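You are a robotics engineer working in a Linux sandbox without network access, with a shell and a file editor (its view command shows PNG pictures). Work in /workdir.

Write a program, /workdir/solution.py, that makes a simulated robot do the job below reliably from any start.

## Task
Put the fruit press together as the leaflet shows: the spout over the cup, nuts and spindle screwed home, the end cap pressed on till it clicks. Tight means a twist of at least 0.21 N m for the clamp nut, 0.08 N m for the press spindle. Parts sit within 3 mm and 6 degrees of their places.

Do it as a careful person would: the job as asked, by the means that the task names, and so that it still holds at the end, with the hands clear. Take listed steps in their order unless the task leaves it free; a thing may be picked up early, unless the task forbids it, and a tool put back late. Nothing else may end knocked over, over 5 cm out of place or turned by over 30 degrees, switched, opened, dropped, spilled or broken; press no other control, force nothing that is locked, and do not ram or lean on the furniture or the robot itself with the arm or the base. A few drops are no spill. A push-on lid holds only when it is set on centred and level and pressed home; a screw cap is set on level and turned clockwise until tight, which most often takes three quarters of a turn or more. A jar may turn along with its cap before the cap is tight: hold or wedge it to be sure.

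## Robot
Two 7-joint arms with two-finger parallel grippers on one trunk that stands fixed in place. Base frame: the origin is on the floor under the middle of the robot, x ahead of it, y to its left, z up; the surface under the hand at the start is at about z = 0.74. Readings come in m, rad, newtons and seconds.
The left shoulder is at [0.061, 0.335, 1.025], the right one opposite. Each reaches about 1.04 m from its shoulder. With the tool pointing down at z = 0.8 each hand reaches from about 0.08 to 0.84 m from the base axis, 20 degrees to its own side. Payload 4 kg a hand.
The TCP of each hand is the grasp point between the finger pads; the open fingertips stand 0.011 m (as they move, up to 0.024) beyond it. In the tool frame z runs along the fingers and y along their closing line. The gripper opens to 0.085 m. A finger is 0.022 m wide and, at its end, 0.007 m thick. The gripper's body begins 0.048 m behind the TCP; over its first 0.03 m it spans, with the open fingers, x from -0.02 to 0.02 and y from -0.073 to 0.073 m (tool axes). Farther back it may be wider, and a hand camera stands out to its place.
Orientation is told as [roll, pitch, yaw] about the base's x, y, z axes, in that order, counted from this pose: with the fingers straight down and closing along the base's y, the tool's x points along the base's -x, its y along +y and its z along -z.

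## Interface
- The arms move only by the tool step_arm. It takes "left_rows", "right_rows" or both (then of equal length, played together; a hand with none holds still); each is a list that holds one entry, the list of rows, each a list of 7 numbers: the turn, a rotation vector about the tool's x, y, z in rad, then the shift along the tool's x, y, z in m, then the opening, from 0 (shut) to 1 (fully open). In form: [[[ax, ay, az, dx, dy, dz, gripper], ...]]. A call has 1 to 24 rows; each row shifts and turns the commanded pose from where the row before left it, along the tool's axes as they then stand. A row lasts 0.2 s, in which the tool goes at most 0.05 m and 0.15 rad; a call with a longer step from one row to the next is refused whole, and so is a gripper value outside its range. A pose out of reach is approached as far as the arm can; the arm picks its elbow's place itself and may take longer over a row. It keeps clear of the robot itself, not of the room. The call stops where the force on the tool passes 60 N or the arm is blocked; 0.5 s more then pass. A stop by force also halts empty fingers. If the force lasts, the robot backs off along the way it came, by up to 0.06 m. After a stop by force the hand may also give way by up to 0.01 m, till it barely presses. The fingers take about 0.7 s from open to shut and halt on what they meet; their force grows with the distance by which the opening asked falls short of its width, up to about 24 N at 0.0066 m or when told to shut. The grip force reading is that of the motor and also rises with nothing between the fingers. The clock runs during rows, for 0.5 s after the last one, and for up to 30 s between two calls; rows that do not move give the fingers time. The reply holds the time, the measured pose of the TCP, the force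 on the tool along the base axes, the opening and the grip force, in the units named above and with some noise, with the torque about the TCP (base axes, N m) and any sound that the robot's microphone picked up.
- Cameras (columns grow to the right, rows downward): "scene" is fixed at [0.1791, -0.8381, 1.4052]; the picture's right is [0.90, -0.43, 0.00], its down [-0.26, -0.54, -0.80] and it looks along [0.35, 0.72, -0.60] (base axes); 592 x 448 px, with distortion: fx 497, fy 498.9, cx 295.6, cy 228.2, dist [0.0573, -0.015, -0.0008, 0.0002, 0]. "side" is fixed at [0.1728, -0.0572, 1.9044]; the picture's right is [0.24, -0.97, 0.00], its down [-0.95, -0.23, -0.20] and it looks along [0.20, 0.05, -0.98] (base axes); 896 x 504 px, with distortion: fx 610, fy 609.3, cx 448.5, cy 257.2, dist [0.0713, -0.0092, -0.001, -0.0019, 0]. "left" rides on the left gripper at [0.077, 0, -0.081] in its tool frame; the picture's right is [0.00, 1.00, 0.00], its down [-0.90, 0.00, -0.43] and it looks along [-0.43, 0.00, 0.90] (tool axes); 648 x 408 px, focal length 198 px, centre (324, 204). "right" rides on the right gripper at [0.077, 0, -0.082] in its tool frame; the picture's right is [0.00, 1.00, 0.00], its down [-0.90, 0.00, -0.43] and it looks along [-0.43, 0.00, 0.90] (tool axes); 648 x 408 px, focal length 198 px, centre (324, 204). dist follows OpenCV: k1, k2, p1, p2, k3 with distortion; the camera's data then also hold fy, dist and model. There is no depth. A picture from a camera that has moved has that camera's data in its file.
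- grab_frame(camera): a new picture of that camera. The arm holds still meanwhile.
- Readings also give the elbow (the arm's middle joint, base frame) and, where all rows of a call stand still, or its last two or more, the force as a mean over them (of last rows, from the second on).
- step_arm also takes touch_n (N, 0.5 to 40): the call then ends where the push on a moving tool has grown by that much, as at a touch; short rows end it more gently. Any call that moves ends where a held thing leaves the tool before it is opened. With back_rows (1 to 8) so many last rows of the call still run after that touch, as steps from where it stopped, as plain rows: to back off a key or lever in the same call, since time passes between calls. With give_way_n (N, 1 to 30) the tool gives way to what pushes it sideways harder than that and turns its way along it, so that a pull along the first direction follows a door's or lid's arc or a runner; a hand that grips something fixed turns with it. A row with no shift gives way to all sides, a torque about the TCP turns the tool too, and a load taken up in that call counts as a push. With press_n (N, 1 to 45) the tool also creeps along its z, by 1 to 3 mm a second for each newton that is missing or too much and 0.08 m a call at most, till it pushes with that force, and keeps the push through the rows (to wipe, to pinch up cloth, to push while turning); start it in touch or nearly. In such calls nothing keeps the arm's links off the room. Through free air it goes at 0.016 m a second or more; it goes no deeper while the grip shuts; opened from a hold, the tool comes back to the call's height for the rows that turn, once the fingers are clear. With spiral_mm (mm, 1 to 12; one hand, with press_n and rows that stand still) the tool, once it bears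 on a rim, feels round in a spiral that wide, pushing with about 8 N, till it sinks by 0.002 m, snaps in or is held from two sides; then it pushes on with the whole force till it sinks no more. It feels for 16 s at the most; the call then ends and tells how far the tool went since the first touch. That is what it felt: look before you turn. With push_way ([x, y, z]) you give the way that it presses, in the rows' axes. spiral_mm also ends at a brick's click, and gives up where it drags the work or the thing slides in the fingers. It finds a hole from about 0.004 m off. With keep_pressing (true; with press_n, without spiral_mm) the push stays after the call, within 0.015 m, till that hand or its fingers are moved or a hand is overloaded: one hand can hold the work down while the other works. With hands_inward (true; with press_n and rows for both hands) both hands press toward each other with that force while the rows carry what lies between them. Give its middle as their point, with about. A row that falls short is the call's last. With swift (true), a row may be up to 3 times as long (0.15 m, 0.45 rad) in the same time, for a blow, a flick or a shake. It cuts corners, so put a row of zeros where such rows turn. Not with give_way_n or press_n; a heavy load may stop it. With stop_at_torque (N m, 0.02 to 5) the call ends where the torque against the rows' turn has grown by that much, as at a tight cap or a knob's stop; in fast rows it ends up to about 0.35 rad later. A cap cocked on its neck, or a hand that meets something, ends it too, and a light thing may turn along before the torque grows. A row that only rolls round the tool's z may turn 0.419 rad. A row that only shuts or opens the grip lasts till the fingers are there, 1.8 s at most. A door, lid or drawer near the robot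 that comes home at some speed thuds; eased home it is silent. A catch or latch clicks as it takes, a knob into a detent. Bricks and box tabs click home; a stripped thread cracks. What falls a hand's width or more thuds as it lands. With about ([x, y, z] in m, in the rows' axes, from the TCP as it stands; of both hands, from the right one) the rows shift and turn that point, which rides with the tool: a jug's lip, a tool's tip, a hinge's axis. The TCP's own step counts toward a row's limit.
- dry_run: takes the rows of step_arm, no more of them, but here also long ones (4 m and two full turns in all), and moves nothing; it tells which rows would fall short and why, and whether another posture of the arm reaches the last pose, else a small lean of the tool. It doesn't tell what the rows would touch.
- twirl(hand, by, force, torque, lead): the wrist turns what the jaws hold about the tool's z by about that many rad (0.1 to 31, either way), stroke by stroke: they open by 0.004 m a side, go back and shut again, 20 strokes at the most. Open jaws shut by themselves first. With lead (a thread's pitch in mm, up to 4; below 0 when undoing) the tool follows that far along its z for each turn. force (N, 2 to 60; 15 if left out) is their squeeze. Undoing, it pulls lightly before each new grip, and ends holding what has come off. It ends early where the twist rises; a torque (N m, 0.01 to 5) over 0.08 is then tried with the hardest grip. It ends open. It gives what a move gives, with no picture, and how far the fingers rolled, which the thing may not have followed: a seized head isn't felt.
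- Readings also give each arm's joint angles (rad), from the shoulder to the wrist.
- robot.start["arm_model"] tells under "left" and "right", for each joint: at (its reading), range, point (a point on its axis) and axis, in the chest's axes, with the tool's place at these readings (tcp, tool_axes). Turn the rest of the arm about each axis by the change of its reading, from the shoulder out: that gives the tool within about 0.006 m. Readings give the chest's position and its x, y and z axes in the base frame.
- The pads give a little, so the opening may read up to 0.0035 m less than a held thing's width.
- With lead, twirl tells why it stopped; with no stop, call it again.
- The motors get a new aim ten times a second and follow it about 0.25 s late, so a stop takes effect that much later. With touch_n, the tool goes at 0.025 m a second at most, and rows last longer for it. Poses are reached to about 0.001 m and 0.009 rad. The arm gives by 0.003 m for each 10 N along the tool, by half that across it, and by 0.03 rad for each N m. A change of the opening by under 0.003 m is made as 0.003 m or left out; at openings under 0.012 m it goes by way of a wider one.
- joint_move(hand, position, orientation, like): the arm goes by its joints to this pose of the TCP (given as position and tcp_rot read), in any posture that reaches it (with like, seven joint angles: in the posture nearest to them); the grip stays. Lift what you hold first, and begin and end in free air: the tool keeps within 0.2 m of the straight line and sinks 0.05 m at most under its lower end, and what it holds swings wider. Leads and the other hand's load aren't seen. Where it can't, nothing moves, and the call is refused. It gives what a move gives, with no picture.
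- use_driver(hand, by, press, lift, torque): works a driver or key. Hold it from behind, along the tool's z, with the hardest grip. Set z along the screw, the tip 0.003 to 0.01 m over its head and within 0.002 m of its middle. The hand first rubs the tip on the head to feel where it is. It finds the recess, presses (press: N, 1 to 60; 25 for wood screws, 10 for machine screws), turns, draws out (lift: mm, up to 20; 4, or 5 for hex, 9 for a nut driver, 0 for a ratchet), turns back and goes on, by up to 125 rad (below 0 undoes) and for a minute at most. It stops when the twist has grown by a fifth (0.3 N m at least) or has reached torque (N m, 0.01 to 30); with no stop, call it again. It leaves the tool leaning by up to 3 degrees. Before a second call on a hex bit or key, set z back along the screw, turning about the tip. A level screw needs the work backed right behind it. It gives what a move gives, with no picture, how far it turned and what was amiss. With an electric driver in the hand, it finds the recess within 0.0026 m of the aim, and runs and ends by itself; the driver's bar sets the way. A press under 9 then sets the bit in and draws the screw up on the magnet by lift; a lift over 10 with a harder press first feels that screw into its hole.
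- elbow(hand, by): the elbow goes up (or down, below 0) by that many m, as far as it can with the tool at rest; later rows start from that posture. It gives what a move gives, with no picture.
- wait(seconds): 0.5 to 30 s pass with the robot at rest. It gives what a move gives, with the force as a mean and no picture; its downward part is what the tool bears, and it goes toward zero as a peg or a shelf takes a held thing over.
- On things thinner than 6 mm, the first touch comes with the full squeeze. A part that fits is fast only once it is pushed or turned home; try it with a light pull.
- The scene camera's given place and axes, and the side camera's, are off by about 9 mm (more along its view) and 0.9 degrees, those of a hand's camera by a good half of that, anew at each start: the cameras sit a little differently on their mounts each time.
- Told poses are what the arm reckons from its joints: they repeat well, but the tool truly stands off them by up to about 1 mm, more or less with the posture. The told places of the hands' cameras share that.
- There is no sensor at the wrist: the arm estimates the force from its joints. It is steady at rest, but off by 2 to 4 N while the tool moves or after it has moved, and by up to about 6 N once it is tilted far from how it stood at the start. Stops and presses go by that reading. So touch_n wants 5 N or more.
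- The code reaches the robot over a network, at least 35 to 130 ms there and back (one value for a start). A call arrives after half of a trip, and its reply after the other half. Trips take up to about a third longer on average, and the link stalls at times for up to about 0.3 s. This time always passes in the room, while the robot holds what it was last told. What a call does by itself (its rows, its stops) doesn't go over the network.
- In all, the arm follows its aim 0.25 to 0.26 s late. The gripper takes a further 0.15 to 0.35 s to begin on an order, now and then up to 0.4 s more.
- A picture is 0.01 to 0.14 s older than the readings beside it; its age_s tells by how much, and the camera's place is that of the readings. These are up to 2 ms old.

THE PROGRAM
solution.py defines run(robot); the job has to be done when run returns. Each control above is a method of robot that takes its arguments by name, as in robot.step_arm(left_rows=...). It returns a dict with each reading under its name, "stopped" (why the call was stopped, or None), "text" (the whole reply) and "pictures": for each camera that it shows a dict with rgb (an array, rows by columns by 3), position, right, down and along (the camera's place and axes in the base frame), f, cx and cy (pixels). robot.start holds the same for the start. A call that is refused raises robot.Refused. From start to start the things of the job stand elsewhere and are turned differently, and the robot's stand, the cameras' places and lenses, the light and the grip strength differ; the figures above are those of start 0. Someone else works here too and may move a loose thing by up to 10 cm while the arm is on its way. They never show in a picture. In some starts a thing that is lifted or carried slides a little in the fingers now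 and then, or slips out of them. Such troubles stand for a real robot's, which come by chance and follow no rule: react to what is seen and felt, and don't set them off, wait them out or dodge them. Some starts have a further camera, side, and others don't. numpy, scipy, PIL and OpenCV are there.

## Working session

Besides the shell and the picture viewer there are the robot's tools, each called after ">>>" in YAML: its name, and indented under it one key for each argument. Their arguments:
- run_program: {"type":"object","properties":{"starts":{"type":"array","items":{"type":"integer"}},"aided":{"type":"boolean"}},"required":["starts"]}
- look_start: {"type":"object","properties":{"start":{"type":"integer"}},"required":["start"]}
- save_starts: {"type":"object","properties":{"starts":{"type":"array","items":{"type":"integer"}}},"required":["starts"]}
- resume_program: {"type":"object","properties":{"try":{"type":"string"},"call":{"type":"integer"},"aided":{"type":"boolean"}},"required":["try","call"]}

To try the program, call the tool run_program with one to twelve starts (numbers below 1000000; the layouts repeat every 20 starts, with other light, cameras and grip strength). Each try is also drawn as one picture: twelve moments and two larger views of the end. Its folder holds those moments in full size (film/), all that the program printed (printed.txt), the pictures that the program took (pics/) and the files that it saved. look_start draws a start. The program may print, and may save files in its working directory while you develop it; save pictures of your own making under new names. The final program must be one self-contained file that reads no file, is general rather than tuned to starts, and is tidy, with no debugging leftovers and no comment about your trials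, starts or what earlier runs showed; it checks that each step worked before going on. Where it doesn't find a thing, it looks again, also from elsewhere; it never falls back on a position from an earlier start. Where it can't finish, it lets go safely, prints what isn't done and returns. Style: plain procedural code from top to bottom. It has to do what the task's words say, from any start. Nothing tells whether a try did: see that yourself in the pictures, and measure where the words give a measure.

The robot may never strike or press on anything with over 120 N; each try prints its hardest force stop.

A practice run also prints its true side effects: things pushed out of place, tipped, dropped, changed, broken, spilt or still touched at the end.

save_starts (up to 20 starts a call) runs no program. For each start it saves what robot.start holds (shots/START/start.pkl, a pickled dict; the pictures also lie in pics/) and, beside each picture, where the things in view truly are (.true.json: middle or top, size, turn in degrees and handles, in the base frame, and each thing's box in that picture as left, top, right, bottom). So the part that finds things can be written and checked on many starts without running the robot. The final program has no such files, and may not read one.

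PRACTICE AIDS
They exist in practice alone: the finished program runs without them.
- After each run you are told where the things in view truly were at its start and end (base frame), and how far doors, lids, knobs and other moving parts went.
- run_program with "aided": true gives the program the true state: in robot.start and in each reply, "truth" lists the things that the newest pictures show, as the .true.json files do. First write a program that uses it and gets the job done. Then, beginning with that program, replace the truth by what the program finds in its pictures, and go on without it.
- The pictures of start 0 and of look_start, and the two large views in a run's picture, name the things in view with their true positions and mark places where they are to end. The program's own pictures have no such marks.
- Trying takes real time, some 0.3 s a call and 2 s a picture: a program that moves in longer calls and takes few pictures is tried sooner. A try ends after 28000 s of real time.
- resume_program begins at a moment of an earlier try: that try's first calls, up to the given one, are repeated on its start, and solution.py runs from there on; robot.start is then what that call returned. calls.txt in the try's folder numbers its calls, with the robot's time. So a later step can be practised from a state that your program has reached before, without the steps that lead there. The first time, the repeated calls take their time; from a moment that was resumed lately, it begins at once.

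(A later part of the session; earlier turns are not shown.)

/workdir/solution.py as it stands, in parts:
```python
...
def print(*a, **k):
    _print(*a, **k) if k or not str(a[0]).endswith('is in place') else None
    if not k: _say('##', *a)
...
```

```bash
cd /workdir; cat src/40_shapes.py src/50_search.py
```

```text
# ---------------------------------------------------------------- what the parts look like

def turned(*corners, at=(0, 0, 0)):
    """A round body from the (radius, height) corners of its section, listed anticlockwise."""
    section = np.array(corners, float)
    solid = np.zeros((int(section[:, 1].max() * 4) + 6, int(section[:, 0].max() * 4) + 6), np.uint8)
    cv2.fillPoly(solid, [(section * 4 + [0, 1]).astype(np.int32)], 1)
    return Record(section=section, solid=cv2.erode(solid, np.ones((5, 5))) > 0, at=np.array(at, float))


def block(low, high):
    return Record(section=None, low=np.array(low, float), high=np.array(high, float), at=np.zeros(3))


def buried(shape, points):
    """Which of these points, in millimetres in the part's frame, lie well inside it."""
    found = np.zeros(points.shape[:-1], bool)
    for body in shape.bodies:
        p = points - body.at
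        if body.section is None:
            found |= np.all((p > body.low + 0.5) & (p < body.high - 0.5), -1)
        else:
            rows, columns = body.solid.shape
            found |= body.solid[(p[..., 2] * 4 + 1).clip(0, rows - 1).astype(int),
                                (np.hypot(p[..., 0], p[..., 1]) * 4).clip(0, columns - 1).astype(int)]
    return found


def ring_points(body, radius, height, count):
    """Points round a circle on this body, and the way the circle runs at each."""
    angle = np.arange(count) * 2 * PI / count
    return heading(angle) * radius + UP * height + body.at, heading(angle + PI / 2)


def shape_of(*bodies):
    """Collect the sharp edges of these bodies, their rounded flanks and a cloud of points on their skin."""
    edges, flanks, skin = [], [np.zeros((0, 7))], []
    for body in bodies:
        if body.section is None:
            (x0, y0, z0), (x1, y1, z1) = body.low + body.at, body.high + body.at
            for z in (z0, z1):
                rim = np.array([(x0, y0, z), (x1, y0, z), (x1, y1, z), (x0, y1, z), (x0, y0, z)])
                edges.append(path_points(rim, 6))
            skin.append(np.stack(np.meshgrid(np.linspace(x0, x1, int(x1 - x0) // 4 + 2),
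                                             np.linspace(y0, y1, int(y1 - y0) // 4 + 2), [z0, z1]), -1).reshape(-1, 3))
            continue
        for a, b in zip(body.section, np.roll(body.section, -1, 0)):
            if a[0] > 0 and (len(body.section) > 2 or a[0] < b[0]):
                edges.append(ring_points(body, *a, 6 * int(np.clip(a[0] / 3 + 0.5, 1, 10))))
            spots = np.vstack([a, path_points([a, b], 3)[0]])
            skin += [ring_points(body, r, h, int(r * 1.6) + 1)[0] for r, h in spots]
            if b[1] - a[1] > 3 and a[0] > 0:
                flanks.append([(*body.at, r, h, *unit(b - a)) for r, h in spots[1:]])
    shape = Record(bodies=bodies, points=np.vstack([e[0] for e in edges]), along=np.vstack([e[1] for e in edges]),
                   flanks=np.vstack(flanks), skin=np.vstack(skin) * MM)
    shape.radius, shape.height = norm(shape.skin[:, :2]).max(), shape.skin[:, 2].max()
    shape.topples_at = np.arctan2(norm(shape.skin[shape.skin[:, 2] < MM, :2]).max(), shape.skin[:, 2].mean())
    return shape


def outline(shape, eye):
    """The edge points that an eye sees, and the way the edge runs at each; all in the part's frame."""
    eye = eye / MM
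    centre, (radius, height, outward, upward) = shape.flanks[:, :3], shape.flanks[:, 3:].T
    to_eye = eye - centre
    cosine = (radius + outward / upward * (to_eye[:, 2] - height)) / (norm(to_eye[:, :2]) + 1e-6)
    points, along = [shape.points], [shape.along]
    for side in (1, -1):
        way = heading(np.arctan2(to_eye[:, 1], to_eye[:, 0]) + side * np.arccos(cosine.clip(-1, 1)))
        points.append((centre + way * radius[:, None] + UP * height[:, None])[abs(cosine) < 1])
        along.append((way * outward[:, None] + UP * upward[:, None])[abs(cosine) < 1])
    points, along = np.vstack(points), np.vstack(along)
    sight = unit(eye - points)
    steps = np.cumsum(np.linspace(0.8, 2.4, 20 + int(shape.radius / MM + shape.height / MM / 2)))
    seen = ~buried(shape, points[:, None] + steps[:, None] * sight[:, None]).any(1)
    seen &= norm(np.cross(sight, along)) > 0.25
    return points[seen] * MM, along[seen]


def post(x):
    return turned((0, 15), (14.8, 15), (11.2, 95), (4, 95), (4, 194), (3, 195), (0, 195), at=(x, 0, 0))


def hole(radius, height, x=0):
    return turned((radius, height), (radius + 0.01, height), at=(x, 0, 0))


def tube(radius, height):
    return turned((6, 0), (radius, 0), (radius, height), (6, height), (4.4, height - 1.6), (4.4, 1.6))


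SHAPES = {
    "board": shape_of(block((-139.4, -139.4, 0), (139.4, 139.4, 10))),
    "base": shape_of(block((-104.6, -124.6, 0), (104.6, 64.6, 13)), post(82), post(-82),
                     turned((0, 15), (40, 15), (40, 53), (37.5, 55), (0, 55)),
                     turned((23.5, 15), (28, 15), (25.7, 18), at=(0, -93, 0))),
    "cup": shape_of(turned((0, 0), (22, 0), (26, 36), (23.4, 36), (19.5, 4), (0, 4))),
    "tray": shape_of(turned((41, 0), (46, 0), (46, 8), (56, 8), (56, 28), (53, 28), (53, 12), (0, 12), (0, 7), (41, 7)),
                     block((-11, -84, 8.5), (11, -54, 20.5))),
    "basket": shape_of(turned((39.25, 0), (42, 0), (42, 55), (39.25, 55))),
    "strainer": shape_of(turned((0, 0), (38, 0), (38, 4.3), (7, 4.3), (7, 18), (4.75, 20), (0, 20))),
    "plunger": shape_of(turned((0, 0), (37.5, 0), (37.5, 8), (13, 8), (13, 68.5), (11, 70), (0, 70))),
    "sleeve": shape_of(tube(11, 60)),
    "yoke": shape_of(block((-98, -17, 0), (98, 17, 15.3)), hole(4.3, 16, -82), hole(7.3, 16), hole(4.3, 16, 82)),
    "washer": shape_of(tube(12, 8)),
    "nut": shape_of(turned((3.9, 0), (9, 0), (9, 6), (15.5, 6), (15.5, 18.6), (3.9, 19))),
    "spindle": shape_of(turned((0, 0), (4.5, 0), (4.5, 12), (6, 12), (6, 35), (14, 35), (14, 51), (5.7, 51),
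                               (5.7, 63), (3, 63), (3, 73), (0, 73))),
    "wheel": shape_of(turned((0, 0), (27.7, 0), (27.7, 11.7), (0, 11.7)), hole(6, 12)),
    "cap": shape_of(turned((0, 0), (9, 0), (9, 13.4), (5, 18), (0, 18))),
    "stand": shape_of(turned((7.25, 0), (18, 0), (18, 36), (7.25, 36))),
    "peg": shape_of(turned((0, 0), (3.5, 0), (3.5, 12), (0, 12))),
}

KEYED = ("board", "base", "yoke", "tray")  # all other things are round, so their turn doesn't matter
# The tilts, in degrees, at which a round thing may come to rest after a fall.
TUMBLES = {"cup": (84, 180), "basket": (90,), "plunger": (112,), "sleeve": (90,), "washer": (90,),
           "nut": (43, 90, 180), "spindle": (75, 90), "cap": (90,)}

FIXTURES = [("stand", (39, -25, 10)), ("peg", (39, 45, 10)), ("peg", (39, 105, 10))]  # on the board for the small parts

# In the order of search: the least score, and the ranges of lightness, warmth and greenness.
LOOKS = {
    "board": (0.25, (0.6, 1.0), (0.15, 0.5), (-0.05, 0.1)),
    "base": (0.35, (0.3, 0.8), (-0.5, 0.1), (0.1, 0.5)),
    "yoke": (0.45, (0.3, 0.8), (-0.5, 0.1), (0.1, 0.5)),
    "wheel": (0.40, (0.3, 0.8), (0.4, 2.0), (-0.8, -0.15)),
    "plunger": (0.38, (0.8, 1.3), (-0.12, 0.18), (-0.06, 0.06)),
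    "strainer": (0.34, (0.6, 1.1), (-0.15, 0.12), (-0.07, 0.05)),
    "basket": (0.35, (0.35, 1.0), (-0.15, 0.55), (-0.08, 0.1)),
    "tray": (0.22, (0.45, 1.1), (-0.15, 0.2), (-0.07, 0.07)),
    "cup": (0.38, (0.55, 1.0), (-0.02, 0.32), (-0.05, 0.1)),
    "washer": (0.25, (0.3, 1.1), (0.24, 1.5), (0.03, 0.4)),
    "nut": (0.26, (0.0, 0.63), (-0.15, 0.45), (-0.08, 0.1)),
    "cap": (0.33, (0.0, 0.58), (-0.15, 1.0), (-0.08, 0.22)),
    "sleeve": (0.34, (0.45, 1.1), (-0.15, 0.55), (-0.06, 0.1)),
    "spindle": (0.20, (0.45, 1.1), (-0.15, 0.33), (-0.06, 0.08)),
}


# ---------------------------------------------------------------- fitting a part to pictures

def part_at(kind, p, axes):
    return Record(kind=kind, shape=SHAPES[kind], p=np.array(p, float), R=np.array(axes), score=0.0)


def middle_of(part):
    return part.p + part.R[:, 2] * part.shape.height / 2


def skin_of(part):
    return part.p + part.shape.skin @ part.R.T


def tilt_of(part):
    return np.arccos(np.clip(part.R[2, 2], -1, 1))


def on_side(part):
    return abs(tilt_of(part) - PI / 2) < 0.5


def carried(frame, part):
    """Where a part is in the room, given its place in the frame of a tool or of another part."""
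    return part_at(part.kind, frame.p + frame.R @ part.p, frame.R @ part.R)


def relative(frame, part):
    return part_at(part.kind, (part.p - frame.p) @ frame.R, frame.R.T @ part.R)


def hides(part, eye, points):
    """Which of these points the part hides from the eye."""
    points, eye = (points - part.p) @ part.R, (eye - part.p) @ part.R
    sight, shape = unit(eye - points), part.shape
    box = np.array([[-shape.radius, -shape.radius, 0], [shape.radius, shape.radius, shape.height]])
    ends = (box[:, None] - points) / np.where(abs(sight) < 1e-6, 1e-6, sight)
    first, last = ends.min(0).max(1).clip(MM), ends.max(0).min(1)
    found = last > first
    steps = np.linspace(first[found], last[found], 12 + int(shape.height / MM / 1.5), axis=1)
    found[found] = buried(shape, (points[found, None] + steps[..., None] * sight[found, None]) / MM).any(1)
    return found


def in_sight(view, points, blockers=()):
    """Which of these points show in the picture, with nothing known in front of them."""
    seen = shown(view, points)
    for other in (*view.blockers, *blockers):
        seen[seen] = ~hides(other, view.c, points[seen])
    return seen


def edges_in(view, part, blockers=()):
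    """The part's edge points that show in this picture, and the way the edge runs at each."""
    points, along = outline(part.shape, (view.c - part.p) @ part.R)
    points, along = part.p + points @ part.R.T, along @ part.R.T
    seen = in_sight(view, points, blockers)
    return points[seen], along[seen]


def fit(part, views, free, reach=3 * MM, edges_of=edges_in):
    """Move a copy of the part till its edges lie on those in the pictures, and score the match from 0 to 1.

    free gives the freedom of shift along and turn about each axis: 0 holds it, 1 leaves it loose."""
    part, notches = part_at(part.kind, part.p, part.R), np.linspace(-3, 3, 31)
    loose = np.array(free) * np.repeat([0.01, 0.3], 3)
    for blur in (reach, reach / 3):
        middle, rates, offsets, strengths = middle_of(part), [], [], []
        for view in views:
            points, along = edges_of(view, part)
            if len(points) > 5:
                at, across = picture_normals(view, points, along)
                rate = np.sum((project(view, points[:, None] + 0.0001 * np.eye(3)) - at[:, None])
                              * across[:, None], 2) / 0.0001
                offset = np.maximum(blur * norm(rate), 0.9)[:, None] * notches
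                found = sample(view.edges, at[:, None] + offset[..., None] * across[:, None])
                rates.append(np.hstack([rate, np.cross(points - middle, rate)]) * loose)
                offsets.append(offset)
                strengths.append(np.sum(found * doubled(across)[:, None], 2))
        if not rates:
            return part
        rates, offsets, strengths = np.vstack(rates), np.vstack(offsets), np.vstack(strengths)
        pull, step = strengths.clip(0) ** 2, np.zeros(6)
        for share in np.linspace(1, 0.3, 10):
            width = np.maximum(share * offsets[:, -1:] / 3, 0.7)
            weights = pull * np.exp(-0.5 * ((offsets - (rates @ step)[:, None]) / width) ** 2)
            aim = np.sum(weights * offsets, 1) / (weights.sum(1) + 1e-9)
            trust = weights.max(1)[:, None]
            step = np.linalg.solve(rates.T @ (trust * rates) + 3 * np.eye(6), (trust * rates).T @ aim)
        moved = turn(step[3:] * loose[3:])
        part.p, part.R = middle + step[:3] * loose[:3] + moved @ (part.p - middle), moved @ part.R
    nearby = np.exp(-0.5 * ((offsets - (rates @ step)[:, None]) / 0.5) ** 2) + 1e-9
    part.score = np.sum(np.sum(nearby * strengths, 1) / nearby.sum(1)) / (len(rates) + 10)
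    return part


# ---------------------------------------------------------------- searching the table

def survey_stack(views, low, high):
    """For each height over this patch of table, the edges and the colours that the pictures agree on."""
    size = np.ceil((np.array(high) - low) / CELL).astype(int)
    edges, tones = ([np.zeros((*size, 3), np.float32) for _ in range(count)] for count in (LAYERS, LAYERS // 3))
    for view in views:
        plan = from_above(view)
        weight = plan.valid / (1 + np.sum(plan.slopes ** 2, 2)) ** 3 / (view.c[2] - S.table) ** 2
        weight = weight[..., None].astype(np.float32)
        fields = np.dstack([edge_field(plan.tone, plan.valid, 0.9) * weight, weight]), plan.tone * weight
        for k in range(LAYERS):
            drop = view.c[2] - S.table - k * LAYER
            if drop < 0.05:
                break
            scale, corner = CELL / drop * PLAN_FOCUS, ((low - view.c[:2]) / drop - plan.slopes[0, 0]) * PLAN_FOCUS
            warp = np.array([[scale, 0, corner[1]], [0, scale, corner[0]]])
            for layers, field in zip((edges, tones), fields):
                if k < len(layers):
                    layers[k] += cv2.warpAffine(field, warp, size[::-1], flags=cv2.INTER_LINEAR | cv2.WARP_INVERSE_MAP)
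    stack = Record(low=np.array(low), edges=[], odd=[], greyer=[], ground=tones[0] / (edges[0][..., 2:] + 1e-6))
    while edges:
        *sums, weight = cv2.split(edges.pop(0))
        stack.edges.append([total / (weight + 0.5) for total in sums])
        if tones:
            tone = tones.pop(0) / (weight[..., None] + 1e-6)
            ground = cv2.medianBlur((tone * 200).clip(0, 255).astype(np.uint8), 45) / np.float32(200)
            tone = np.where(weight[..., None] > 0.05, tone, ground)
            change, colder = ground - tone, hues(ground)[1] - hues(tone)[1]
            less_green = hues(ground)[2] - abs(hues(tone)[2])
            stack.odd.append(np.minimum(1, 2 * norm(change) + 6 * abs(change[..., 0] - change[..., 2])))
            stack.greyer.append(np.maximum(2 * change.mean(2) + 4 * colder, 6 * less_green - 0.3).clip(0, 1))
    return stack


def hues(tone):
    """The lightness, warmth and greenness of these colours."""
    red, green, blue = np.moveaxis(tone, -1, 0)
    light = (red + green + blue) / 3 + 1e-4
    return light, (red - blue) / light, (green - (red + blue) / 2) / light


def astray(kind):
    """Whether a thing of this kind has been dropped, moved or set down, so that it may lie anyhow."""
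    return kind in S.lost


def tumbles(kind, count):
    """The axes of a thing in each way that it may rest after a fall, pointing in so many directions."""
    return [turn(np.radians(tilt) * heading(2 * PI * k / count))
            for tilt in TUMBLES.get(kind, ()) for k in range(count if tilt < 180 else 1)]


def rests(kind, lying):
    """The ways a thing can rest on the table or a board: on its side, or else upright or leaning on a board's edge."""
    shape, floors = SHAPES[kind], (0, BOARD_THICKNESS) + (PLATE_THICKNESS,) * astray(kind)
    if lying:
        ways = [(turn(PI / 2 * heading(a)), floor) for a in np.arange(40) * PI / 20 for floor in floors]
    elif kind == "board":
        ways = [(spin(yaw), 0) for yaw in np.arange(75) * PI / 150]
    elif kind == "base":
        ways = [(spin(yaw), 0) for yaw in np.arange(100) * PI / 50]
    elif kind == "yoke":
        ways = [(spin(yaw), floor) for yaw in np.arange(72) * PI / 72 for floor in floors]
    else:
        tilts = np.arcsin((BOARD_THICKNESS / shape.radius / np.array([1.1, 1.8])).clip(0, 0.8))
        ways = [(axes, floor) for axes in [np.eye(3)] + tumbles(kind, 16) * astray(kind) for floor in floors]
        ways += [(turn(tilt * heading(a)), 0) for tilt in tilts for a in np.arange(8) * PI / 4
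                 if shape.height < 2 * shape.radius + MM]
    return [part_at(kind, [0, 0, S.table + floor - (shape.skin @ axes[2]).min()], axes) for axes, floor in ways]


def edge_taps(way, stack):
    """Two sets of (image, offset, weight) that add up how well edges of either direction fit a thing resting so."""
    points, along = outline(way.shape, way.R[2])
    points, along = points @ way.R.T + way.p - UP * S.table, along @ way.R.T
    layers = np.round(points[:, 2] / LAYER).clip(0).astype(int)
    lengthwise = abs(unit(along[:, :2]) @ unit(way.R[:2, 0])) > 0.7
    for group in (lengthwise, ~lengthwise):
        keep = np.flatnonzero(group & (layers < LAYERS) & (norm(along[:, :2]) > 0.5))
        keep = keep[np.linspace(0, len(keep) - 1, min(len(keep), 24)).astype(int)]
        yield [(image, points[n], -weight / (len(keep) + 3))
               for n in keep for image, weight in zip(stack.edges[layers[n]], doubled(unit(along[n, 1::-1])))]


def blot_taps(way, stack):
    """The same for a thing on its side, whose glints drown its edges: it stands out from the ground beside it."""
    images = stack.greyer if way.kind == "spindle" else stack.odd
    image = images[min(int((way.p[2] - S.table) / LAYER), len(images) - 1)]
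    axis, across = way.R[:, 2], np.cross(UP, way.R[:, 2])
    heights = np.linspace(0.05, 0.95, 10) * way.shape.height
    radii = [norm(way.shape.skin[abs(way.shape.skin[:, 2] - h) < 2 * MM, :2]).max() for h in heights]
    for side in (1, -1):
        taps = [(image, h * axis + side * offset * across, weight / 10) for h, r in zip(heights, radii)
                for offset, weight in ((0.6 * r, 1), (r + 5 * MM, -0.6))]
        yield taps + [(image, axis * (way.shape.height / 2 + side * (way.shape.height / 2 + 6 * MM)), -0.15)]


def guesses(kind, stack, lying, allowed, count):
    """The allowed places that look most like this thing."""
    ways, margin = rests(kind, lying), int((SHAPES[kind].radius + SHAPES[kind].height) / CELL) + 10
    rows, columns = stack.odd[0].shape
    best, which = np.zeros((rows, columns), np.float32), np.zeros((rows, columns), int)
    for n, way in enumerate(ways):
        score, centre = 1, middle_of(way) * [1, 1, 0]
        for taps in (blot_taps if lying else edge_taps)(way, stack):
            total = np.zeros((rows + 2 * margin, columns + 2 * margin), np.float32)
            for image, offset, weight in taps:
                i, j = margin - np.round((offset - centre)[:2] / CELL).astype(int)
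                patch = total[i:i + rows, j:j + columns]
                cv2.scaleAdd(image, float(weight), patch, patch)
            score = score * total[margin:-margin, margin:-margin].clip(0)
        which[score > best] = n
        best = np.maximum(best, score)
    peaks = np.argwhere((best == cv2.dilate(best, np.ones((9, 9)))) & (best > 0) & allowed)
    found = []
    for i, j in peaks[np.argsort(-best[tuple(peaks.T)])[:count]]:
        way = ways[which[i, j]]
        place = np.append(stack.low + CELL * np.array([i, j]) - middle_of(way)[:2], 0)
        found.append(part_at(kind, way.p + place, way.R))
        found[-1].score = np.sqrt(best[i, j])
    return found


def right_colour(part, views, slack=0):
    """Whether the part's upper side has the lightness, warmth and greenness of its kind."""
    skin = skin_of(part)
    skin = skin[np.linspace(0, len(skin) - 1, 300).astype(int)]
    inward = skin + 1.5 * MM * unit(middle_of(part) - skin) * [1, 1, 0]
    tones = [np.zeros((0, 3))]
    for view in views:
        sight = unit(view.c - skin) * 2 * MM
        behind = buried(part.shape, (skin[:, None] + sight[:, None] * np.arange(1, 20)[:, None] - part.p) @ part.R / MM)
        tones.append(sample(tone_of(view), project(view, inward)[None])[0][in_sight(view, skin) & ~behind.any(1)])
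    colour = hues(np.median(np.vstack(tones + [np.ones((1, 3))]), 0))
    return all(abs(2 * value - low - high) < (high - low) * (1 + slack)
               for value, (low, high) in zip(colour, LOOKS[part.kind][1:]))


def nearest_views(views, part, count=7):
    showing = [view for view in views if shown(view, skin_of(part)).mean() > 0.4]
    return sorted(showing, key=lambda view: norm((view.c - middle_of(part)) * [1, 1, 0.7]))[:count]


def floor_under(points):
    """The height of the table, a board or the press's plate under each point."""
    height = np.full(points.shape[:-1], S.table)
    for board in S.boards:
        height[abs((points - board.p) @ board.R[:, :2]).max(-1) < BOARD_SIDE / 2] = S.table + BOARD_THICKNESS
    if S.base:
        on_plate = np.all(abs((points - S.base.p) @ S.base.R[:, :2] - PLATE_MIDDLE) < PLATE_SIDES / 2, -1)
        height[on_plate] = S.table + PLATE_THICKNESS
    return height


def turned_to(part, axes):
    """The part with these axes, its middle where it was."""
    return part_at(part.kind, middle_of(part) - axes[:, 2] * part.shape.height / 2, axes)


def grounded(part):
    """The part moved up or down till it just touches the table, a board or the plate."""
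    skin = skin_of(part)
    return part_at(part.kind, part.p + UP * (floor_under(skin) - skin[:, 2]).max(), part.R)


def laid_flat(part, tilts=None):
    """The part at the nearest tilt at which it can rest, on the surface under it if that is close; and if it is."""
    tilt = min(tilts or np.radians([0, *TUMBLES.get(part.kind, ())]), key=lambda tilt: abs(tilt - tilt_of(part)))
    flat = turned_to(part, turn(tilt * unit(lean_of(part.R[:, 2]))) @ spin(yaw_of(part.R)))
    floor = S.table if part.kind in ("board", "base") else floor_under(middle_of(part)[None])[0]
    gap = skin_of(flat)[:, 2].min() - floor - MM * (part.kind == "spindle" and tilt == 0)
    if abs(gap) < 0.007:
        flat.p[2] -= gap
    return flat, abs(gap) < 0.007


def checked(part):
    """The part with its score cut for each millimetre, from the second on, that it reaches into what it rests on."""
    if part.kind not in ("board", "base"):
        skin = skin_of(part)
        for depth in np.array([1.5, 2.5, 3.5]) * MM:
            floor = floor_under(skin[:, None] + depth * heading(np.arange(4) * PI / 2)).min(1)
            if np.any(floor > skin[:, 2] + depth):
                part.score *= 0.93
    return part


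def refit(part, views):
    """Fit a loose part; it is taken to rest flat unless the pictures clearly say otherwise."""
    turns = part.kind in KEYED or np.sin(tilt_of(part)) > 0.6
    loose = fit(part, views, [1, 1, 0.3, *[0.2 if on_side(part) else 1] * 2, turns])
    flat, resting = laid_flat(loose)
    flat = fit(flat, views, [1, 1, 0 if resting else 0.3, 0, 0, turns])
    return flat if checked(flat).score > 0.9 * checked(loose).score else loose


def leanings(part):
    """The ways in which a thing that reaches over a board's edge may lean on it."""
    skin = skin_of(part)
    over = floor_under(skin) > S.table
    if part.kind in ("board", "base") or not 0 < over.mean() < 0.8:
        return []
    hinge = unit(np.cross(UP, skin[~over].mean(0) - skin[over].mean(0)))
    tilts = np.arcsin((BOARD_THICKNESS / part.shape.radius / np.array([1.1, 1.4, 2])).clip(0, 0.8))
    return [grounded(turned_to(part, turn(tilt * hinge) @ spin(yaw_of(part.R)))) for tilt in tilts]


def slumped(part):
    """A thing on its side, tipped along its length till it rests lowest, as it does across a board's edge."""
    hinge = unit(np.cross(UP, part.R[:, 2]))
    ways = [grounded(turned_to(part, turn(tip * hinge) @ part.R)) for tip in np.linspace(-0.45, 0.45, 19)]
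    return min(ways, key=lambda way: middle_of(way)[2])


def settle(guess, views):
    """Fit a part from a rough guess, which doesn't tell which way a spout points or which end is which."""
    if guess.kind == "tray":
        tray = fit(guess, views, [1, 1, 0.3, 1, 1, 0])
        turns = [part_at("tray", tray.p, tray.R @ spin(yaw)) for yaw in np.arange(30) * PI / 15]
        guess = max((fit(way, views[:4], [0, 0, 0, 0, 0, 0.3], edges_of=spout_in) for way in turns), key=score_of)
    part = refit(guess, views)
    ways = [end_for_end(guess)] if on_side(guess) else leanings(part)
    if on_side(guess) and np.ptp(floor_under(skin_of(guess))) > 0:
        ways += [slumped(guess), slumped(end_for_end(guess))]
    if 0.3 < tilt_of(part) < 1 and part.kind not in KEYED:
        ways.append(grounded(turned_to(part, np.eye(3))))
    if astray(part.kind) and part.kind in TUMBLES and skin_of(part)[:, 2].min() < S.table + 0.03:
        tried = [fit(grounded(turned_to(part, axes)), views[:4], [1, 1, 0.1, 0, 0, 1])
                 for axes in [np.eye(3)] + tumbles(part.kind, 10)]
        ways += sorted(tried, key=score_of)[-4:]
    return max([part] + [refit(way, views) for way in ways], key=score_of)


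def end_for_end(part):
    return part_at(part.kind, 2 * middle_of(part) - part.p, part.R * [1, -1, -1])


def spout_in(view, tray):
    points, along = edges_in(view, tray)
    keep = (points - tray.p) @ tray.R[:, 1] < -0.057
    return points[keep], along[keep]


def score_of(part):
    return part.score


def footprint(part):
    return cv2.convexHull(skin_of(part)[:, :2].astype(np.float32))[:, 0]


def paint(mask, low, polygon, value):
    cv2.fillConvexPoly(mask, np.round((polygon - low) / CELL)[:, ::-1].astype(np.int32), value)


def sightings(kind, count, views, stack, others, lying, slack=0):
    """What looks like a thing of this kind, upright or lying, in the stack's patch of table apart from the others.

    slack is the share by which the limits on score and colour are loosened."""
    allowed, found = np.zeros(stack.odd[0].shape, np.uint8), []
    paint(allowed, stack.low, S.table_top, 1)
    paint(allowed, stack.low, S.behind_leaflet, 0)
    for other in others + S.fixtures[:lying or kind != "spindle"]:
        paint(allowed, stack.low, footprint(other), 0)
    for guess in guesses(kind, stack, lying, allowed > 0, count + (16 if lying else 4)):
        near = nearest_views(views, guess)
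        part = settle(guess, near)
        if part.score > LOOKS[kind][0] * (0.7 if lying else 1) * (1 - slack) and right_colour(part, near, slack):
            found.append(part)
    return found


def postures(kind):
    """Whether to look for it lying: first no, then yes if a thing of this kind can lie on its side."""
    return (False, True) if kind in TUMBLES else (False,)


def find(kind, count, views, stack, others, slack=0):
    """Up to so many things of this kind; upright ones come first."""
    found = []
    for lying in postures(kind):
        for part in sorted(sightings(kind, count, views, stack, others + found, lying, slack), key=score_of)[::-1]:
            spacing = max(1.4 * part.shape.radius, 0.6 * part.shape.height)
            if len(found) < count and all(norm(middle_of(part) - middle_of(other)) > spacing for other in found):
                found.append(part)
        if len(found) == count:
            break
    return found


def map_table(stack):
    """Outline the table top: a white rectangle, square to the robot, that runs on to the far side of the patch."""
    white = hues(stack.ground)[0] > 0.88
    front = np.argmax(white.mean(1) > 0.55)
    on_top = white[front:].mean(0) > 0.3
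    first, last = np.argmax(on_top), len(on_top) - np.argmax(on_top[::-1])
    S.table_top = np.array([(front, first), (front, last), (len(white), last), (len(white), first)]) * CELL + stack.low


def map_leaflet(cloud):
    """The leaflet is the large sloping plane among the points that the pictures agree on."""
    cloud = cloud[(cloud[:, 2] > S.table + 0.03) & (cloud[:, 2] < S.table + 0.32)]
    trios = cloud[np.random.default_rng(0).integers(len(cloud), size=(600, 3))]
    normals = unit(np.cross(trios[:, 1] - trios[:, 0], trios[:, 2] - trios[:, 0]))
    near = abs(np.sum((cloud[:, None] - trios[:, 0]) * normals, 2)) < 4 * MM
    sheet = cloud[near[:, (near.sum(0) * (abs(normals[:, 2]) < 0.85) * (norm(normals) > 0.5)).argmax()]]
    centre = sheet.mean(0)
    normal = np.linalg.svd(sheet - centre, full_matrices=False)[2][2]
    across = unit(np.cross(UP, normal))
    slope = np.cross(normal, across)
    left, right = np.percentile((sheet - centre) @ across, [0.5, 99.5]) + [-0.017, 0.017]
    foot = (S.table - centre[2]) / slope[2]
    top = max(((sheet - centre) @ slope).max() + 0.03, foot + LEAFLET_HEIGHT)
    u, v = np.meshgrid(np.linspace(left, right, 45), np.linspace(foot, top, 32))
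    S.leaflet = (centre + u[..., None] * across + v[..., None] * slope).reshape(-1, 3)
    S.behind_leaflet = np.array([centre + u * across + v * slope for u, v in (
        (left, foot), (right, foot), (right, top + 0.3), (left, top + 0.3))])[:, :2]


def find_fixtures(views):
    """The stand and the pegs. Where the stand shows tells which board has them and how it is turned."""
    def stand_score(fixtures):
        return fit(fixtures[0], nearest_views(views, fixtures[0]), [0.1, 0.1, 0, 0, 0, 0]).score

    return max(([part_at(kind, board.p + board.R @ spin(yaw) @ place * MM, np.eye(3)) for kind, place in FIXTURES]
                for board in S.boards for yaw in np.arange(4) * PI / 2), key=stand_score, default=[])


def find_all(views, stack, wanted, known):
    found = []
    for kind in LOOKS:
        if kind in wanted:
            found += find(kind, wanted.count(kind), views, stack, known + found)
    return found
```

```bash
cd /workdir; cat src/*.py > solution.py; python -c "
import ast,builtins
src=open('solution.py').read(); t=ast.parse(src)
defs={n.name for n in t.body if isinstance(n,(ast.FunctionDef,ast.ClassDef))}
consts={x.id for n in t.body if isinstance(n,ast.Assign) for tt in n.targets for x in ast.walk(tt) if isinstance(x,ast.Name)}
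loads=[x.id for x in ast.walk(t) if isinstance(x,ast.Name) and isinstance(x.ctx,ast.Load)]
print('unused',[d for d in defs|consts if d not in loads])
stores={x.id for x in ast.walk(t) if isinstance(x,ast.Name) and isinstance(x.ctx,ast.Store)}|{a.arg for x in ast.walk(t) if isinstance(x,ast.arguments) for a in x.args+x.kwonlyargs+[y for y in (x.vararg,x.kwarg) if y]}|{n.name for n in ast.walk(t) if isinstance(n,(ast.FunctionDef,ast.ClassDef))}|{n.name for n in ast.walk(t) if isinstance(n,ast.ExceptHandler)}
print('undefined',{l for l in loads if l not in stores and not hasattr(builtins,l)})
"; awk 'length>120' solution.py; wc -l solution.py; df -h /workdir | tail -1; nproc
```

```text
unused ['run']
undefined {'least_squares', 'itertools', 'cv2', 'np', 'Rotation', 'cKDTree'}
2024 solution.py
/dev/vda        252G  2.9G   79G   4% /
2
```

>>> run_program:
  starts: [140,141,143,145,146,148]

```text
start 140: the program ran to its end; ended at 1709 s after 787 calls; force stops 0; side effects: none; picture: runs/035_start140/film.png
truly, at the start (base frame, m): press base middle [0.494, 0.021, 0.837], turned 0.0 degrees; juice cup middle [0.533, -0.388, 0.768], turned 88.0 degrees; juice tray middle [0.572, 0.449, 0.763], turned -4.0 degrees; press basket middle [0.435, 0.264, 0.777], turned -97.0 degrees; strainer disc middle [0.407, 0.467, 0.756], turned 173.0 degrees; plunger middle [0.44, 0.373, 0.785], turned 90.0 degrees; yoke bar middle [0.609, -0.288, 0.758], turned -92.0 degrees; hand wheel middle [0.37, -0.301, 0.756], turned -23.0 degrees; spacer sleeve middle [0.583, -0.476, 0.77], turned 154.0 degrees; thick washer middle [0.355, -0.221, 0.752], turned 8.0 degrees; spacer sleeve middle [0.538, -0.241, 0.78], turned 88.0 degrees; thick washer middle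 [0.47, -0.239, 0.754], turned 88.0 degrees; press spindle middle [0.536, -0.311, 0.787], turned 88.0 degrees; end cap middle [0.442, -0.285, 0.759], turned 163.0 degrees; clamp nut middle [0.386, -0.441, 0.749], turned -122.0 degrees; clamp nut middle [0.586, -0.136, 0.751], turned -130.0 degrees
truly, at the end (base frame, m): press base middle [0.494, 0.021, 0.837], turned 0.0 degrees; juice cup middle [0.493, -0.042, 0.773], turned -175.0 degrees; juice tray middle [0.493, 0.036, 0.802], turned -7.0 degrees; press basket middle [0.495, 0.05, 0.827], turned -134.0 degrees; strainer disc middle [0.496, 0.049, 0.81], turned 90.0 degrees; plunger middle [0.496, 0.05, 0.839], turned 54.0 degrees; yoke bar middle [0.494, 0.051, 0.903], turned 0.0 degrees; hand wheel middle [0.493, 0.05, 0.933], turned -37.0 degrees; spacer sleeve middle [0.411, 0.051, 0.865], turned -114.0 degrees; thick washer middle [0.575, 0.051, 0.915], turned 6.0 degrees; spacer sleeve middle [0.576, 0.05, 0.865], turned 104.0 degrees; thick washer middle [0.413, 0.051, 0.915], turned 113.0 degrees; press spindle middle [0.494, 0.051, 0.912], turned 142.0 degrees; end cap middle [0.494, 0.051, 0.948], turned -166.0 degrees; clamp nut middle [0.412, 0.051, 0.928], turned -11.0 degrees; clamp nut middle [0.576, 0.051, 0.928], turned -87.0 degrees
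the cup is in place
the tray is in place
the basket is in place
the strainer is in place
the plunger is in place
the sleeve is not where it was
the sleeve is in place
the sleeve is in place
the yoke is not on the press
the yoke is in place
the washer is in place
the washer is in place
the nut is in place
the nut is in place
the spindle is in place
the wheel is in place
the cap is in place

start 141: the program ran to its end; ended at 1410 s after 682 calls; force stops 0; side effects: none; picture: runs/035_start141/film.png
truly, at the start (base frame, m): press base middle [0.483, -0.027, 0.837], turned -2.0 degrees; juice cup middle [0.485, -0.442, 0.768], turned -14.0 degrees; juice tray middle [0.596, 0.308, 0.764], turned 73.0 degrees; press basket middle [0.557, 0.153, 0.777], turned -160.0 degrees; strainer disc middle [0.326, 0.136, 0.76], turned 92.0 degrees; plunger middle [0.351, 0.291, 0.785], turned 52.0 degrees; yoke bar middle [0.579, -0.393, 0.758], turned 88.0 degrees; hand wheel middle [0.46, -0.558, 0.746], turned -143.0 degrees; spacer sleeve middle [0.478, -0.242, 0.78], turned 178.0 degrees; thick washer middle [0.316, -0.433, 0.749], turned 29.0 degrees; spacer sleeve middle [0.501, -0.302, 0.78], turned -156.0 degrees; thick washer middle [0.454, -0.301, 0.754], turned 110.0 degrees; press spindle middle [0.501, -0.352, 0.787], turned 92.0 degrees; end cap middle [0.402, -0.33, 0.759], turned -163.0 degrees; clamp nut middle [0.576, -0.214, 0.759], turned -68.0 degrees; clamp nut middle [0.28, -0.359, 0.749], turned -97.0 degrees
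truly, at the end (base frame, m): press base middle [0.483, -0.027, 0.837], turned -2.0 degrees; juice cup middle [0.481, -0.089, 0.773], turned 43.0 degrees; juice tray middle [0.485, -0.011, 0.802], turned -2.0 degrees; press basket middle [0.485, 0.004, 0.827], turned -176.0 degrees; strainer disc middle [0.485, 0.004, 0.81], turned 75.0 degrees; plunger middle [0.485, 0.004, 0.839], turned 36.0 degrees; yoke bar middle [0.484, 0.004, 0.903], turned 178.0 degrees; hand wheel middle [0.484, 0.004, 0.933], turned -98.0 degrees; spacer sleeve middle [0.403, 0.007, 0.865], turned -115.0 degrees; thick washer middle [0.566, 0.001, 0.915], turned 68.0 degrees; spacer sleeve middle [0.566, 0.0, 0.865], turned 173.0 degrees; thick washer middle [0.402, 0.007, 0.915], turned 164.0 degrees; press spindle middle [0.484, 0.004, 0.912], turned 137.0 degrees; end cap middle [0.484, 0.004, 0.948], turned -119.0 degrees; clamp nut middle [0.566, 0.001, 0.928], turned -98.0 degrees; clamp nut middle [0.402, 0.006, 0.928], turned -25.0 degrees
the cup is in place
the tray is in place
the basket is in place
the strainer is in place
the plunger is in place
the sleeve is in place
the sleeve is in place
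the yoke is in place
the washer is not where it was
the washer is in place
the washer is in place
the nut is in place
the nut is in place
the spindle is in place
the wheel is in place
the cap is in place

start 143: the program ran to its end; ended at 1512 s after 705 calls; force stops 0; side effects: none; picture: runs/035_start143/film.png
truly, at the start (base frame, m): press base middle [0.545, 0.045, 0.837], turned -96.0 degrees; juice cup middle [0.539, -0.336, 0.768], turned 90.0 degrees; juice tray middle [0.647, 0.427, 0.762], turned 172.0 degrees; press basket middle [0.6, 0.275, 0.777], turned 102.0 degrees; strainer disc middle [0.423, 0.302, 0.76], turned 69.0 degrees; plunger middle [0.408, 0.45, 0.785], turned 49.0 degrees; yoke bar middle [0.607, -0.272, 0.758], turned 97.0 degrees; hand wheel middle [0.357, -0.341, 0.756], turned -93.0 degrees; spacer sleeve middle [0.408, -0.094, 0.78], turned 51.0 degrees; thick washer middle [0.335, -0.237, 0.744], turned 5.0 degrees; spacer sleeve middle [0.54, -0.189, 0.78], turned 90.0 degrees; thick washer middle [0.472, -0.189, 0.754], turned 90.0 degrees; press spindle middle [0.512, -0.228, 0.764], turned -121.0 degrees; end cap middle [0.459, -0.256, 0.759], turned 90.0 degrees; clamp nut middle [0.411, -0.422, 0.749], turned -62.0 degrees; clamp nut middle [0.394, 0.062, 0.749], turned 173.0 degrees
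truly, at the end (base frame, m): press base middle [0.545, 0.045, 0.837], turned -96.0 degrees; juice cup middle [0.482, 0.052, 0.773], turned 174.0 degrees; juice tray middle [0.561, 0.043, 0.802], turned -96.0 degrees; press basket middle [0.574, 0.042, 0.827], turned 82.0 degrees; strainer disc middle [0.574, 0.042, 0.81], turned 33.0 degrees; plunger middle [0.574, 0.042, 0.839], turned -2.0 degrees; yoke bar middle [0.575, 0.042, 0.903], turned -96.0 degrees; hand wheel middle [0.575, 0.042, 0.933], turned -108.0 degrees; spacer sleeve middle [0.583, 0.124, 0.865], turned 79.0 degrees; thick washer middle [0.583, 0.124, 0.915], turned -15.0 degrees; spacer sleeve middle [0.566, -0.04, 0.865], turned 92.0 degrees; thick washer middle [0.566, -0.039, 0.915], turned 136.0 degrees; press spindle middle [0.575, 0.042, 0.912], turned -113.0 degrees; end cap middle [0.575, 0.042, 0.948], turned 113.0 degrees; clamp nut middle [0.566, -0.039, 0.928], turned -60.0 degrees; clamp nut middle [0.583, 0.124, 0.928], turned -175.0 degrees
the cup is in place
the tray is in place
the basket is in place
the strainer is in place
the plunger is in place
the sleeve is in place
the sleeve is in place
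the yoke is in place
the washer is in place
the washer is in place
the nut is in place
the nut is in place
the spindle is in place
the wheel is in place
the cap is in place

start 145: the program ran to its end; ended at 1528 s after 719 calls; force stops 0; side effects: none; picture: runs/035_start145/film.png
truly, at the start (base frame, m): press base middle [0.569, 0.102, 0.837], turned -89.0 degrees; juice cup middle [0.588, -0.292, 0.768], turned 90.0 degrees; juice tray middle [0.699, 0.491, 0.76], turned 65.0 degrees; press basket middle [0.656, 0.289, 0.777], turned -54.0 degrees; strainer disc middle [0.434, 0.29, 0.76], turned 24.0 degrees; plunger middle [0.447, 0.438, 0.785], turned -93.0 degrees; yoke bar middle [0.66, -0.19, 0.758], turned -90.0 degrees; hand wheel middle [0.468, -0.336, 0.754], turned 73.0 degrees; spacer sleeve middle [0.435, -0.011, 0.77], turned -99.0 degrees; thick washer middle [0.404, -0.293, 0.751], turned 152.0 degrees; spacer sleeve middle [0.584, -0.131, 0.78], turned 126.0 degrees; thick washer middle [0.489, -0.157, 0.754], turned 153.0 degrees; press spindle middle [0.525, -0.248, 0.764], turned -4.0 degrees; end cap middle [0.508, -0.212, 0.759], turned 90.0 degrees; clamp nut middle [0.389, 0.137, 0.749], turned -82.0 degrees; clamp nut middle [0.387, -0.142, 0.749], turned -40.0 degrees
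truly, at the end (base frame, m): press base middle [0.569, 0.102, 0.837], turned -89.0 degrees; juice cup middle [0.506, 0.1, 0.773], turned 91.0 degrees; juice tray middle [0.585, 0.102, 0.802], turned -87.0 degrees; press basket middle [0.598, 0.102, 0.827], turned -84.0 degrees; strainer disc middle [0.599, 0.102, 0.81], turned -4.0 degrees; plunger middle [0.598, 0.102, 0.839], turned -137.0 degrees; yoke bar middle [0.599, 0.102, 0.903], turned -89.0 degrees; hand wheel middle [0.598, 0.102, 0.933], turned 154.0 degrees; spacer sleeve middle [0.598, 0.185, 0.865], turned -69.0 degrees; thick washer middle [0.6, 0.021, 0.915], turned 122.0 degrees; spacer sleeve middle [0.601, 0.02, 0.865], turned 141.0 degrees; thick washer middle [0.597, 0.184, 0.915], turned -173.0 degrees; press spindle middle [0.599, 0.102, 0.912], turned -148.0 degrees; end cap middle [0.599, 0.102, 0.948], turned 106.0 degrees; clamp nut middle [0.597, 0.185, 0.928], turned -85.0 degrees; clamp nut middle [0.6, 0.021, 0.928], turned -83.0 degrees
the cup is in place
the tray is in place
the basket is in place
the strainer is in place
the plunger is in place
the sleeve is in place
the sleeve is in place
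the yoke is in place
the washer is in place
the washer is in place
the nut is in place
the nut is in place
the spindle is in place
the wheel is in place
the cap is in place

start 146: the program ran to its end; ended at 1549 s after 751 calls; force stops 0; side effects: none; picture: runs/035_start146/film.png
truly, at the start (base frame, m): press base middle [0.49, 0.098, 0.837], turned -88.0 degrees; juice cup middle [0.468, -0.284, 0.768], turned -130.0 degrees; juice tray middle [0.339, 0.521, 0.762], turned 95.0 degrees; press basket middle [0.537, 0.299, 0.777], turned 46.0 degrees; strainer disc middle [0.321, 0.096, 0.75], turned 111.0 degrees; plunger middle [0.365, 0.403, 0.785], turned -173.0 degrees; yoke bar middle [0.56, -0.19, 0.758], turned -90.0 degrees; hand wheel middle [0.474, -0.419, 0.746], turned 137.0 degrees; spacer sleeve middle [0.583, -0.065, 0.78], turned 56.0 degrees; thick washer middle [0.532, -0.045, 0.751], turned -119.0 degrees; spacer sleeve middle [0.436, -0.13, 0.78], turned 152.0 degrees; thick washer middle [0.393, -0.135, 0.754], turned 100.0 degrees; press spindle middle [0.438, -0.173, 0.764], turned 11.0 degrees; end cap middle [0.484, -0.184, 0.759], turned -93.0 degrees; clamp nut middle [0.338, -0.139, 0.759], turned -87.0 degrees; clamp nut middle [0.298, -0.2, 0.753], turned -55.0 degrees
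truly, at the end (base frame, m): press base middle [0.49, 0.098, 0.837], turned -88.0 degrees; juice cup middle [0.427, 0.096, 0.773], turned -113.0 degrees; juice tray middle [0.506, 0.099, 0.802], turned -87.0 degrees; press basket middle [0.519, 0.1, 0.827], turned 20.0 degrees; strainer disc middle [0.519, 0.1, 0.81], turned 100.0 degrees; plunger middle [0.521, 0.1, 0.839], turned 143.0 degrees; yoke bar middle [0.52, 0.098, 0.903], turned -88.0 degrees; hand wheel middle [0.52, 0.098, 0.933], turned 170.0 degrees; spacer sleeve middle [0.517, 0.181, 0.865], turned 75.0 degrees; thick washer middle [0.523, 0.017, 0.915], turned -80.0 degrees; spacer sleeve middle [0.523, 0.017, 0.865], turned 153.0 degrees; thick washer middle [0.516, 0.181, 0.915], turned 116.0 degrees; press spindle middle [0.52, 0.098, 0.912], turned 106.0 degrees; end cap middle [0.52, 0.098, 0.948], turned -136.0 degrees; clamp nut middle [0.517, 0.181, 0.928], turned -55.0 degrees; clamp nut middle [0.523, 0.017, 0.928], turned 90.0 degrees
the cup is in place
the tray is in place
the basket is in place
the strainer is in place
the plunger is in place
the sleeve is in place
the sleeve is in place
the yoke is in place
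the washer is in place
the washer is in place
the nut is in place
the nut is in place
the spindle is in place
the wheel is in place
the cap is not where it was
the cap is in place

start 148: the program ran to its end; ended at 1624 s after 752 calls; force stops 0; side effects: none; picture: runs/035_start148/film.png
truly, at the start (base frame, m): press base middle [0.458, 0.091, 0.837], turned -87.0 degrees; juice cup middle [0.488, -0.292, 0.768], turned 90.0 degrees; juice tray middle [0.547, 0.442, 0.764], turned -20.0 degrees; press basket middle [0.566, 0.269, 0.776], turned 102.0 degrees; strainer disc middle [0.356, 0.343, 0.76], turned -176.0 degrees; plunger middle [0.38, 0.477, 0.785], turned -88.0 degrees; yoke bar middle [0.56, -0.19, 0.758], turned -90.0 degrees; hand wheel middle [0.315, -0.259, 0.756], turned 46.0 degrees; spacer sleeve middle [0.305, -0.013, 0.77], turned -75.0 degrees; thick washer middle [0.469, -0.398, 0.744], turned -12.0 degrees; spacer sleeve middle [0.441, -0.216, 0.78], turned 0.0 degrees; thick washer middle [0.462, -0.139, 0.754], turned 162.0 degrees; press spindle middle [0.488, -0.215, 0.787], turned 90.0 degrees; end cap middle [0.506, -0.154, 0.759], turned 99.0 degrees; clamp nut middle [0.389, -0.108, 0.759], turned -166.0 degrees; clamp nut middle [0.316, 0.05, 0.749], turned -114.0 degrees
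truly, at the end (base frame, m): press base middle [0.458, 0.091, 0.837], turned -87.0 degrees; juice cup middle [0.395, 0.088, 0.773], turned 93.0 degrees; juice tray middle [0.492, 0.106, 0.802], turned 165.0 degrees; press basket middle [0.488, 0.092, 0.827], turned 92.0 degrees; strainer disc middle [0.488, 0.092, 0.81], turned 156.0 degrees; plunger middle [0.489, 0.093, 0.839], turned -148.0 degrees; yoke bar middle [0.488, 0.092, 0.903], turned -87.0 degrees; hand wheel middle [0.488, 0.092, 0.933], turned 72.0 degrees; spacer sleeve middle [0.484, 0.175, 0.865], turned -49.0 degrees; thick washer middle [0.484, 0.174, 0.915], turned 51.0 degrees; spacer sleeve middle [0.492, 0.01, 0.865], turned 11.0 degrees; thick washer middle [0.492, 0.011, 0.915], turned 150.0 degrees; press spindle middle [0.488, 0.092, 0.912], turned 126.0 degrees; end cap middle [0.488, 0.092, 0.948], turned 132.0 degrees; clamp nut middle [0.492, 0.01, 0.928], turned -178.0 degrees; clamp nut middle [0.484, 0.174, 0.928], turned -152.0 degrees
the cup is in place
the left hand has met something (stopped in row 24 (left hand): the held thing left the tool; the commanded pose is now the measured one)
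the tray has slipped out of the fingers
the tray is in place
the basket is in place
the strainer is in place
the left hand has met something (stopped in row 4 (left hand): the held thing left the tool; the commanded pose is now the measured one)
the plunger has slipped out of the fingers
the plunger is in place
the sleeve is in place
the sleeve is in place
the yoke is in place
the washer is in place
the washer is in place
the nut is in place
the nut is in place
the spindle is in place
the wheel is in place
the cap is in place
```

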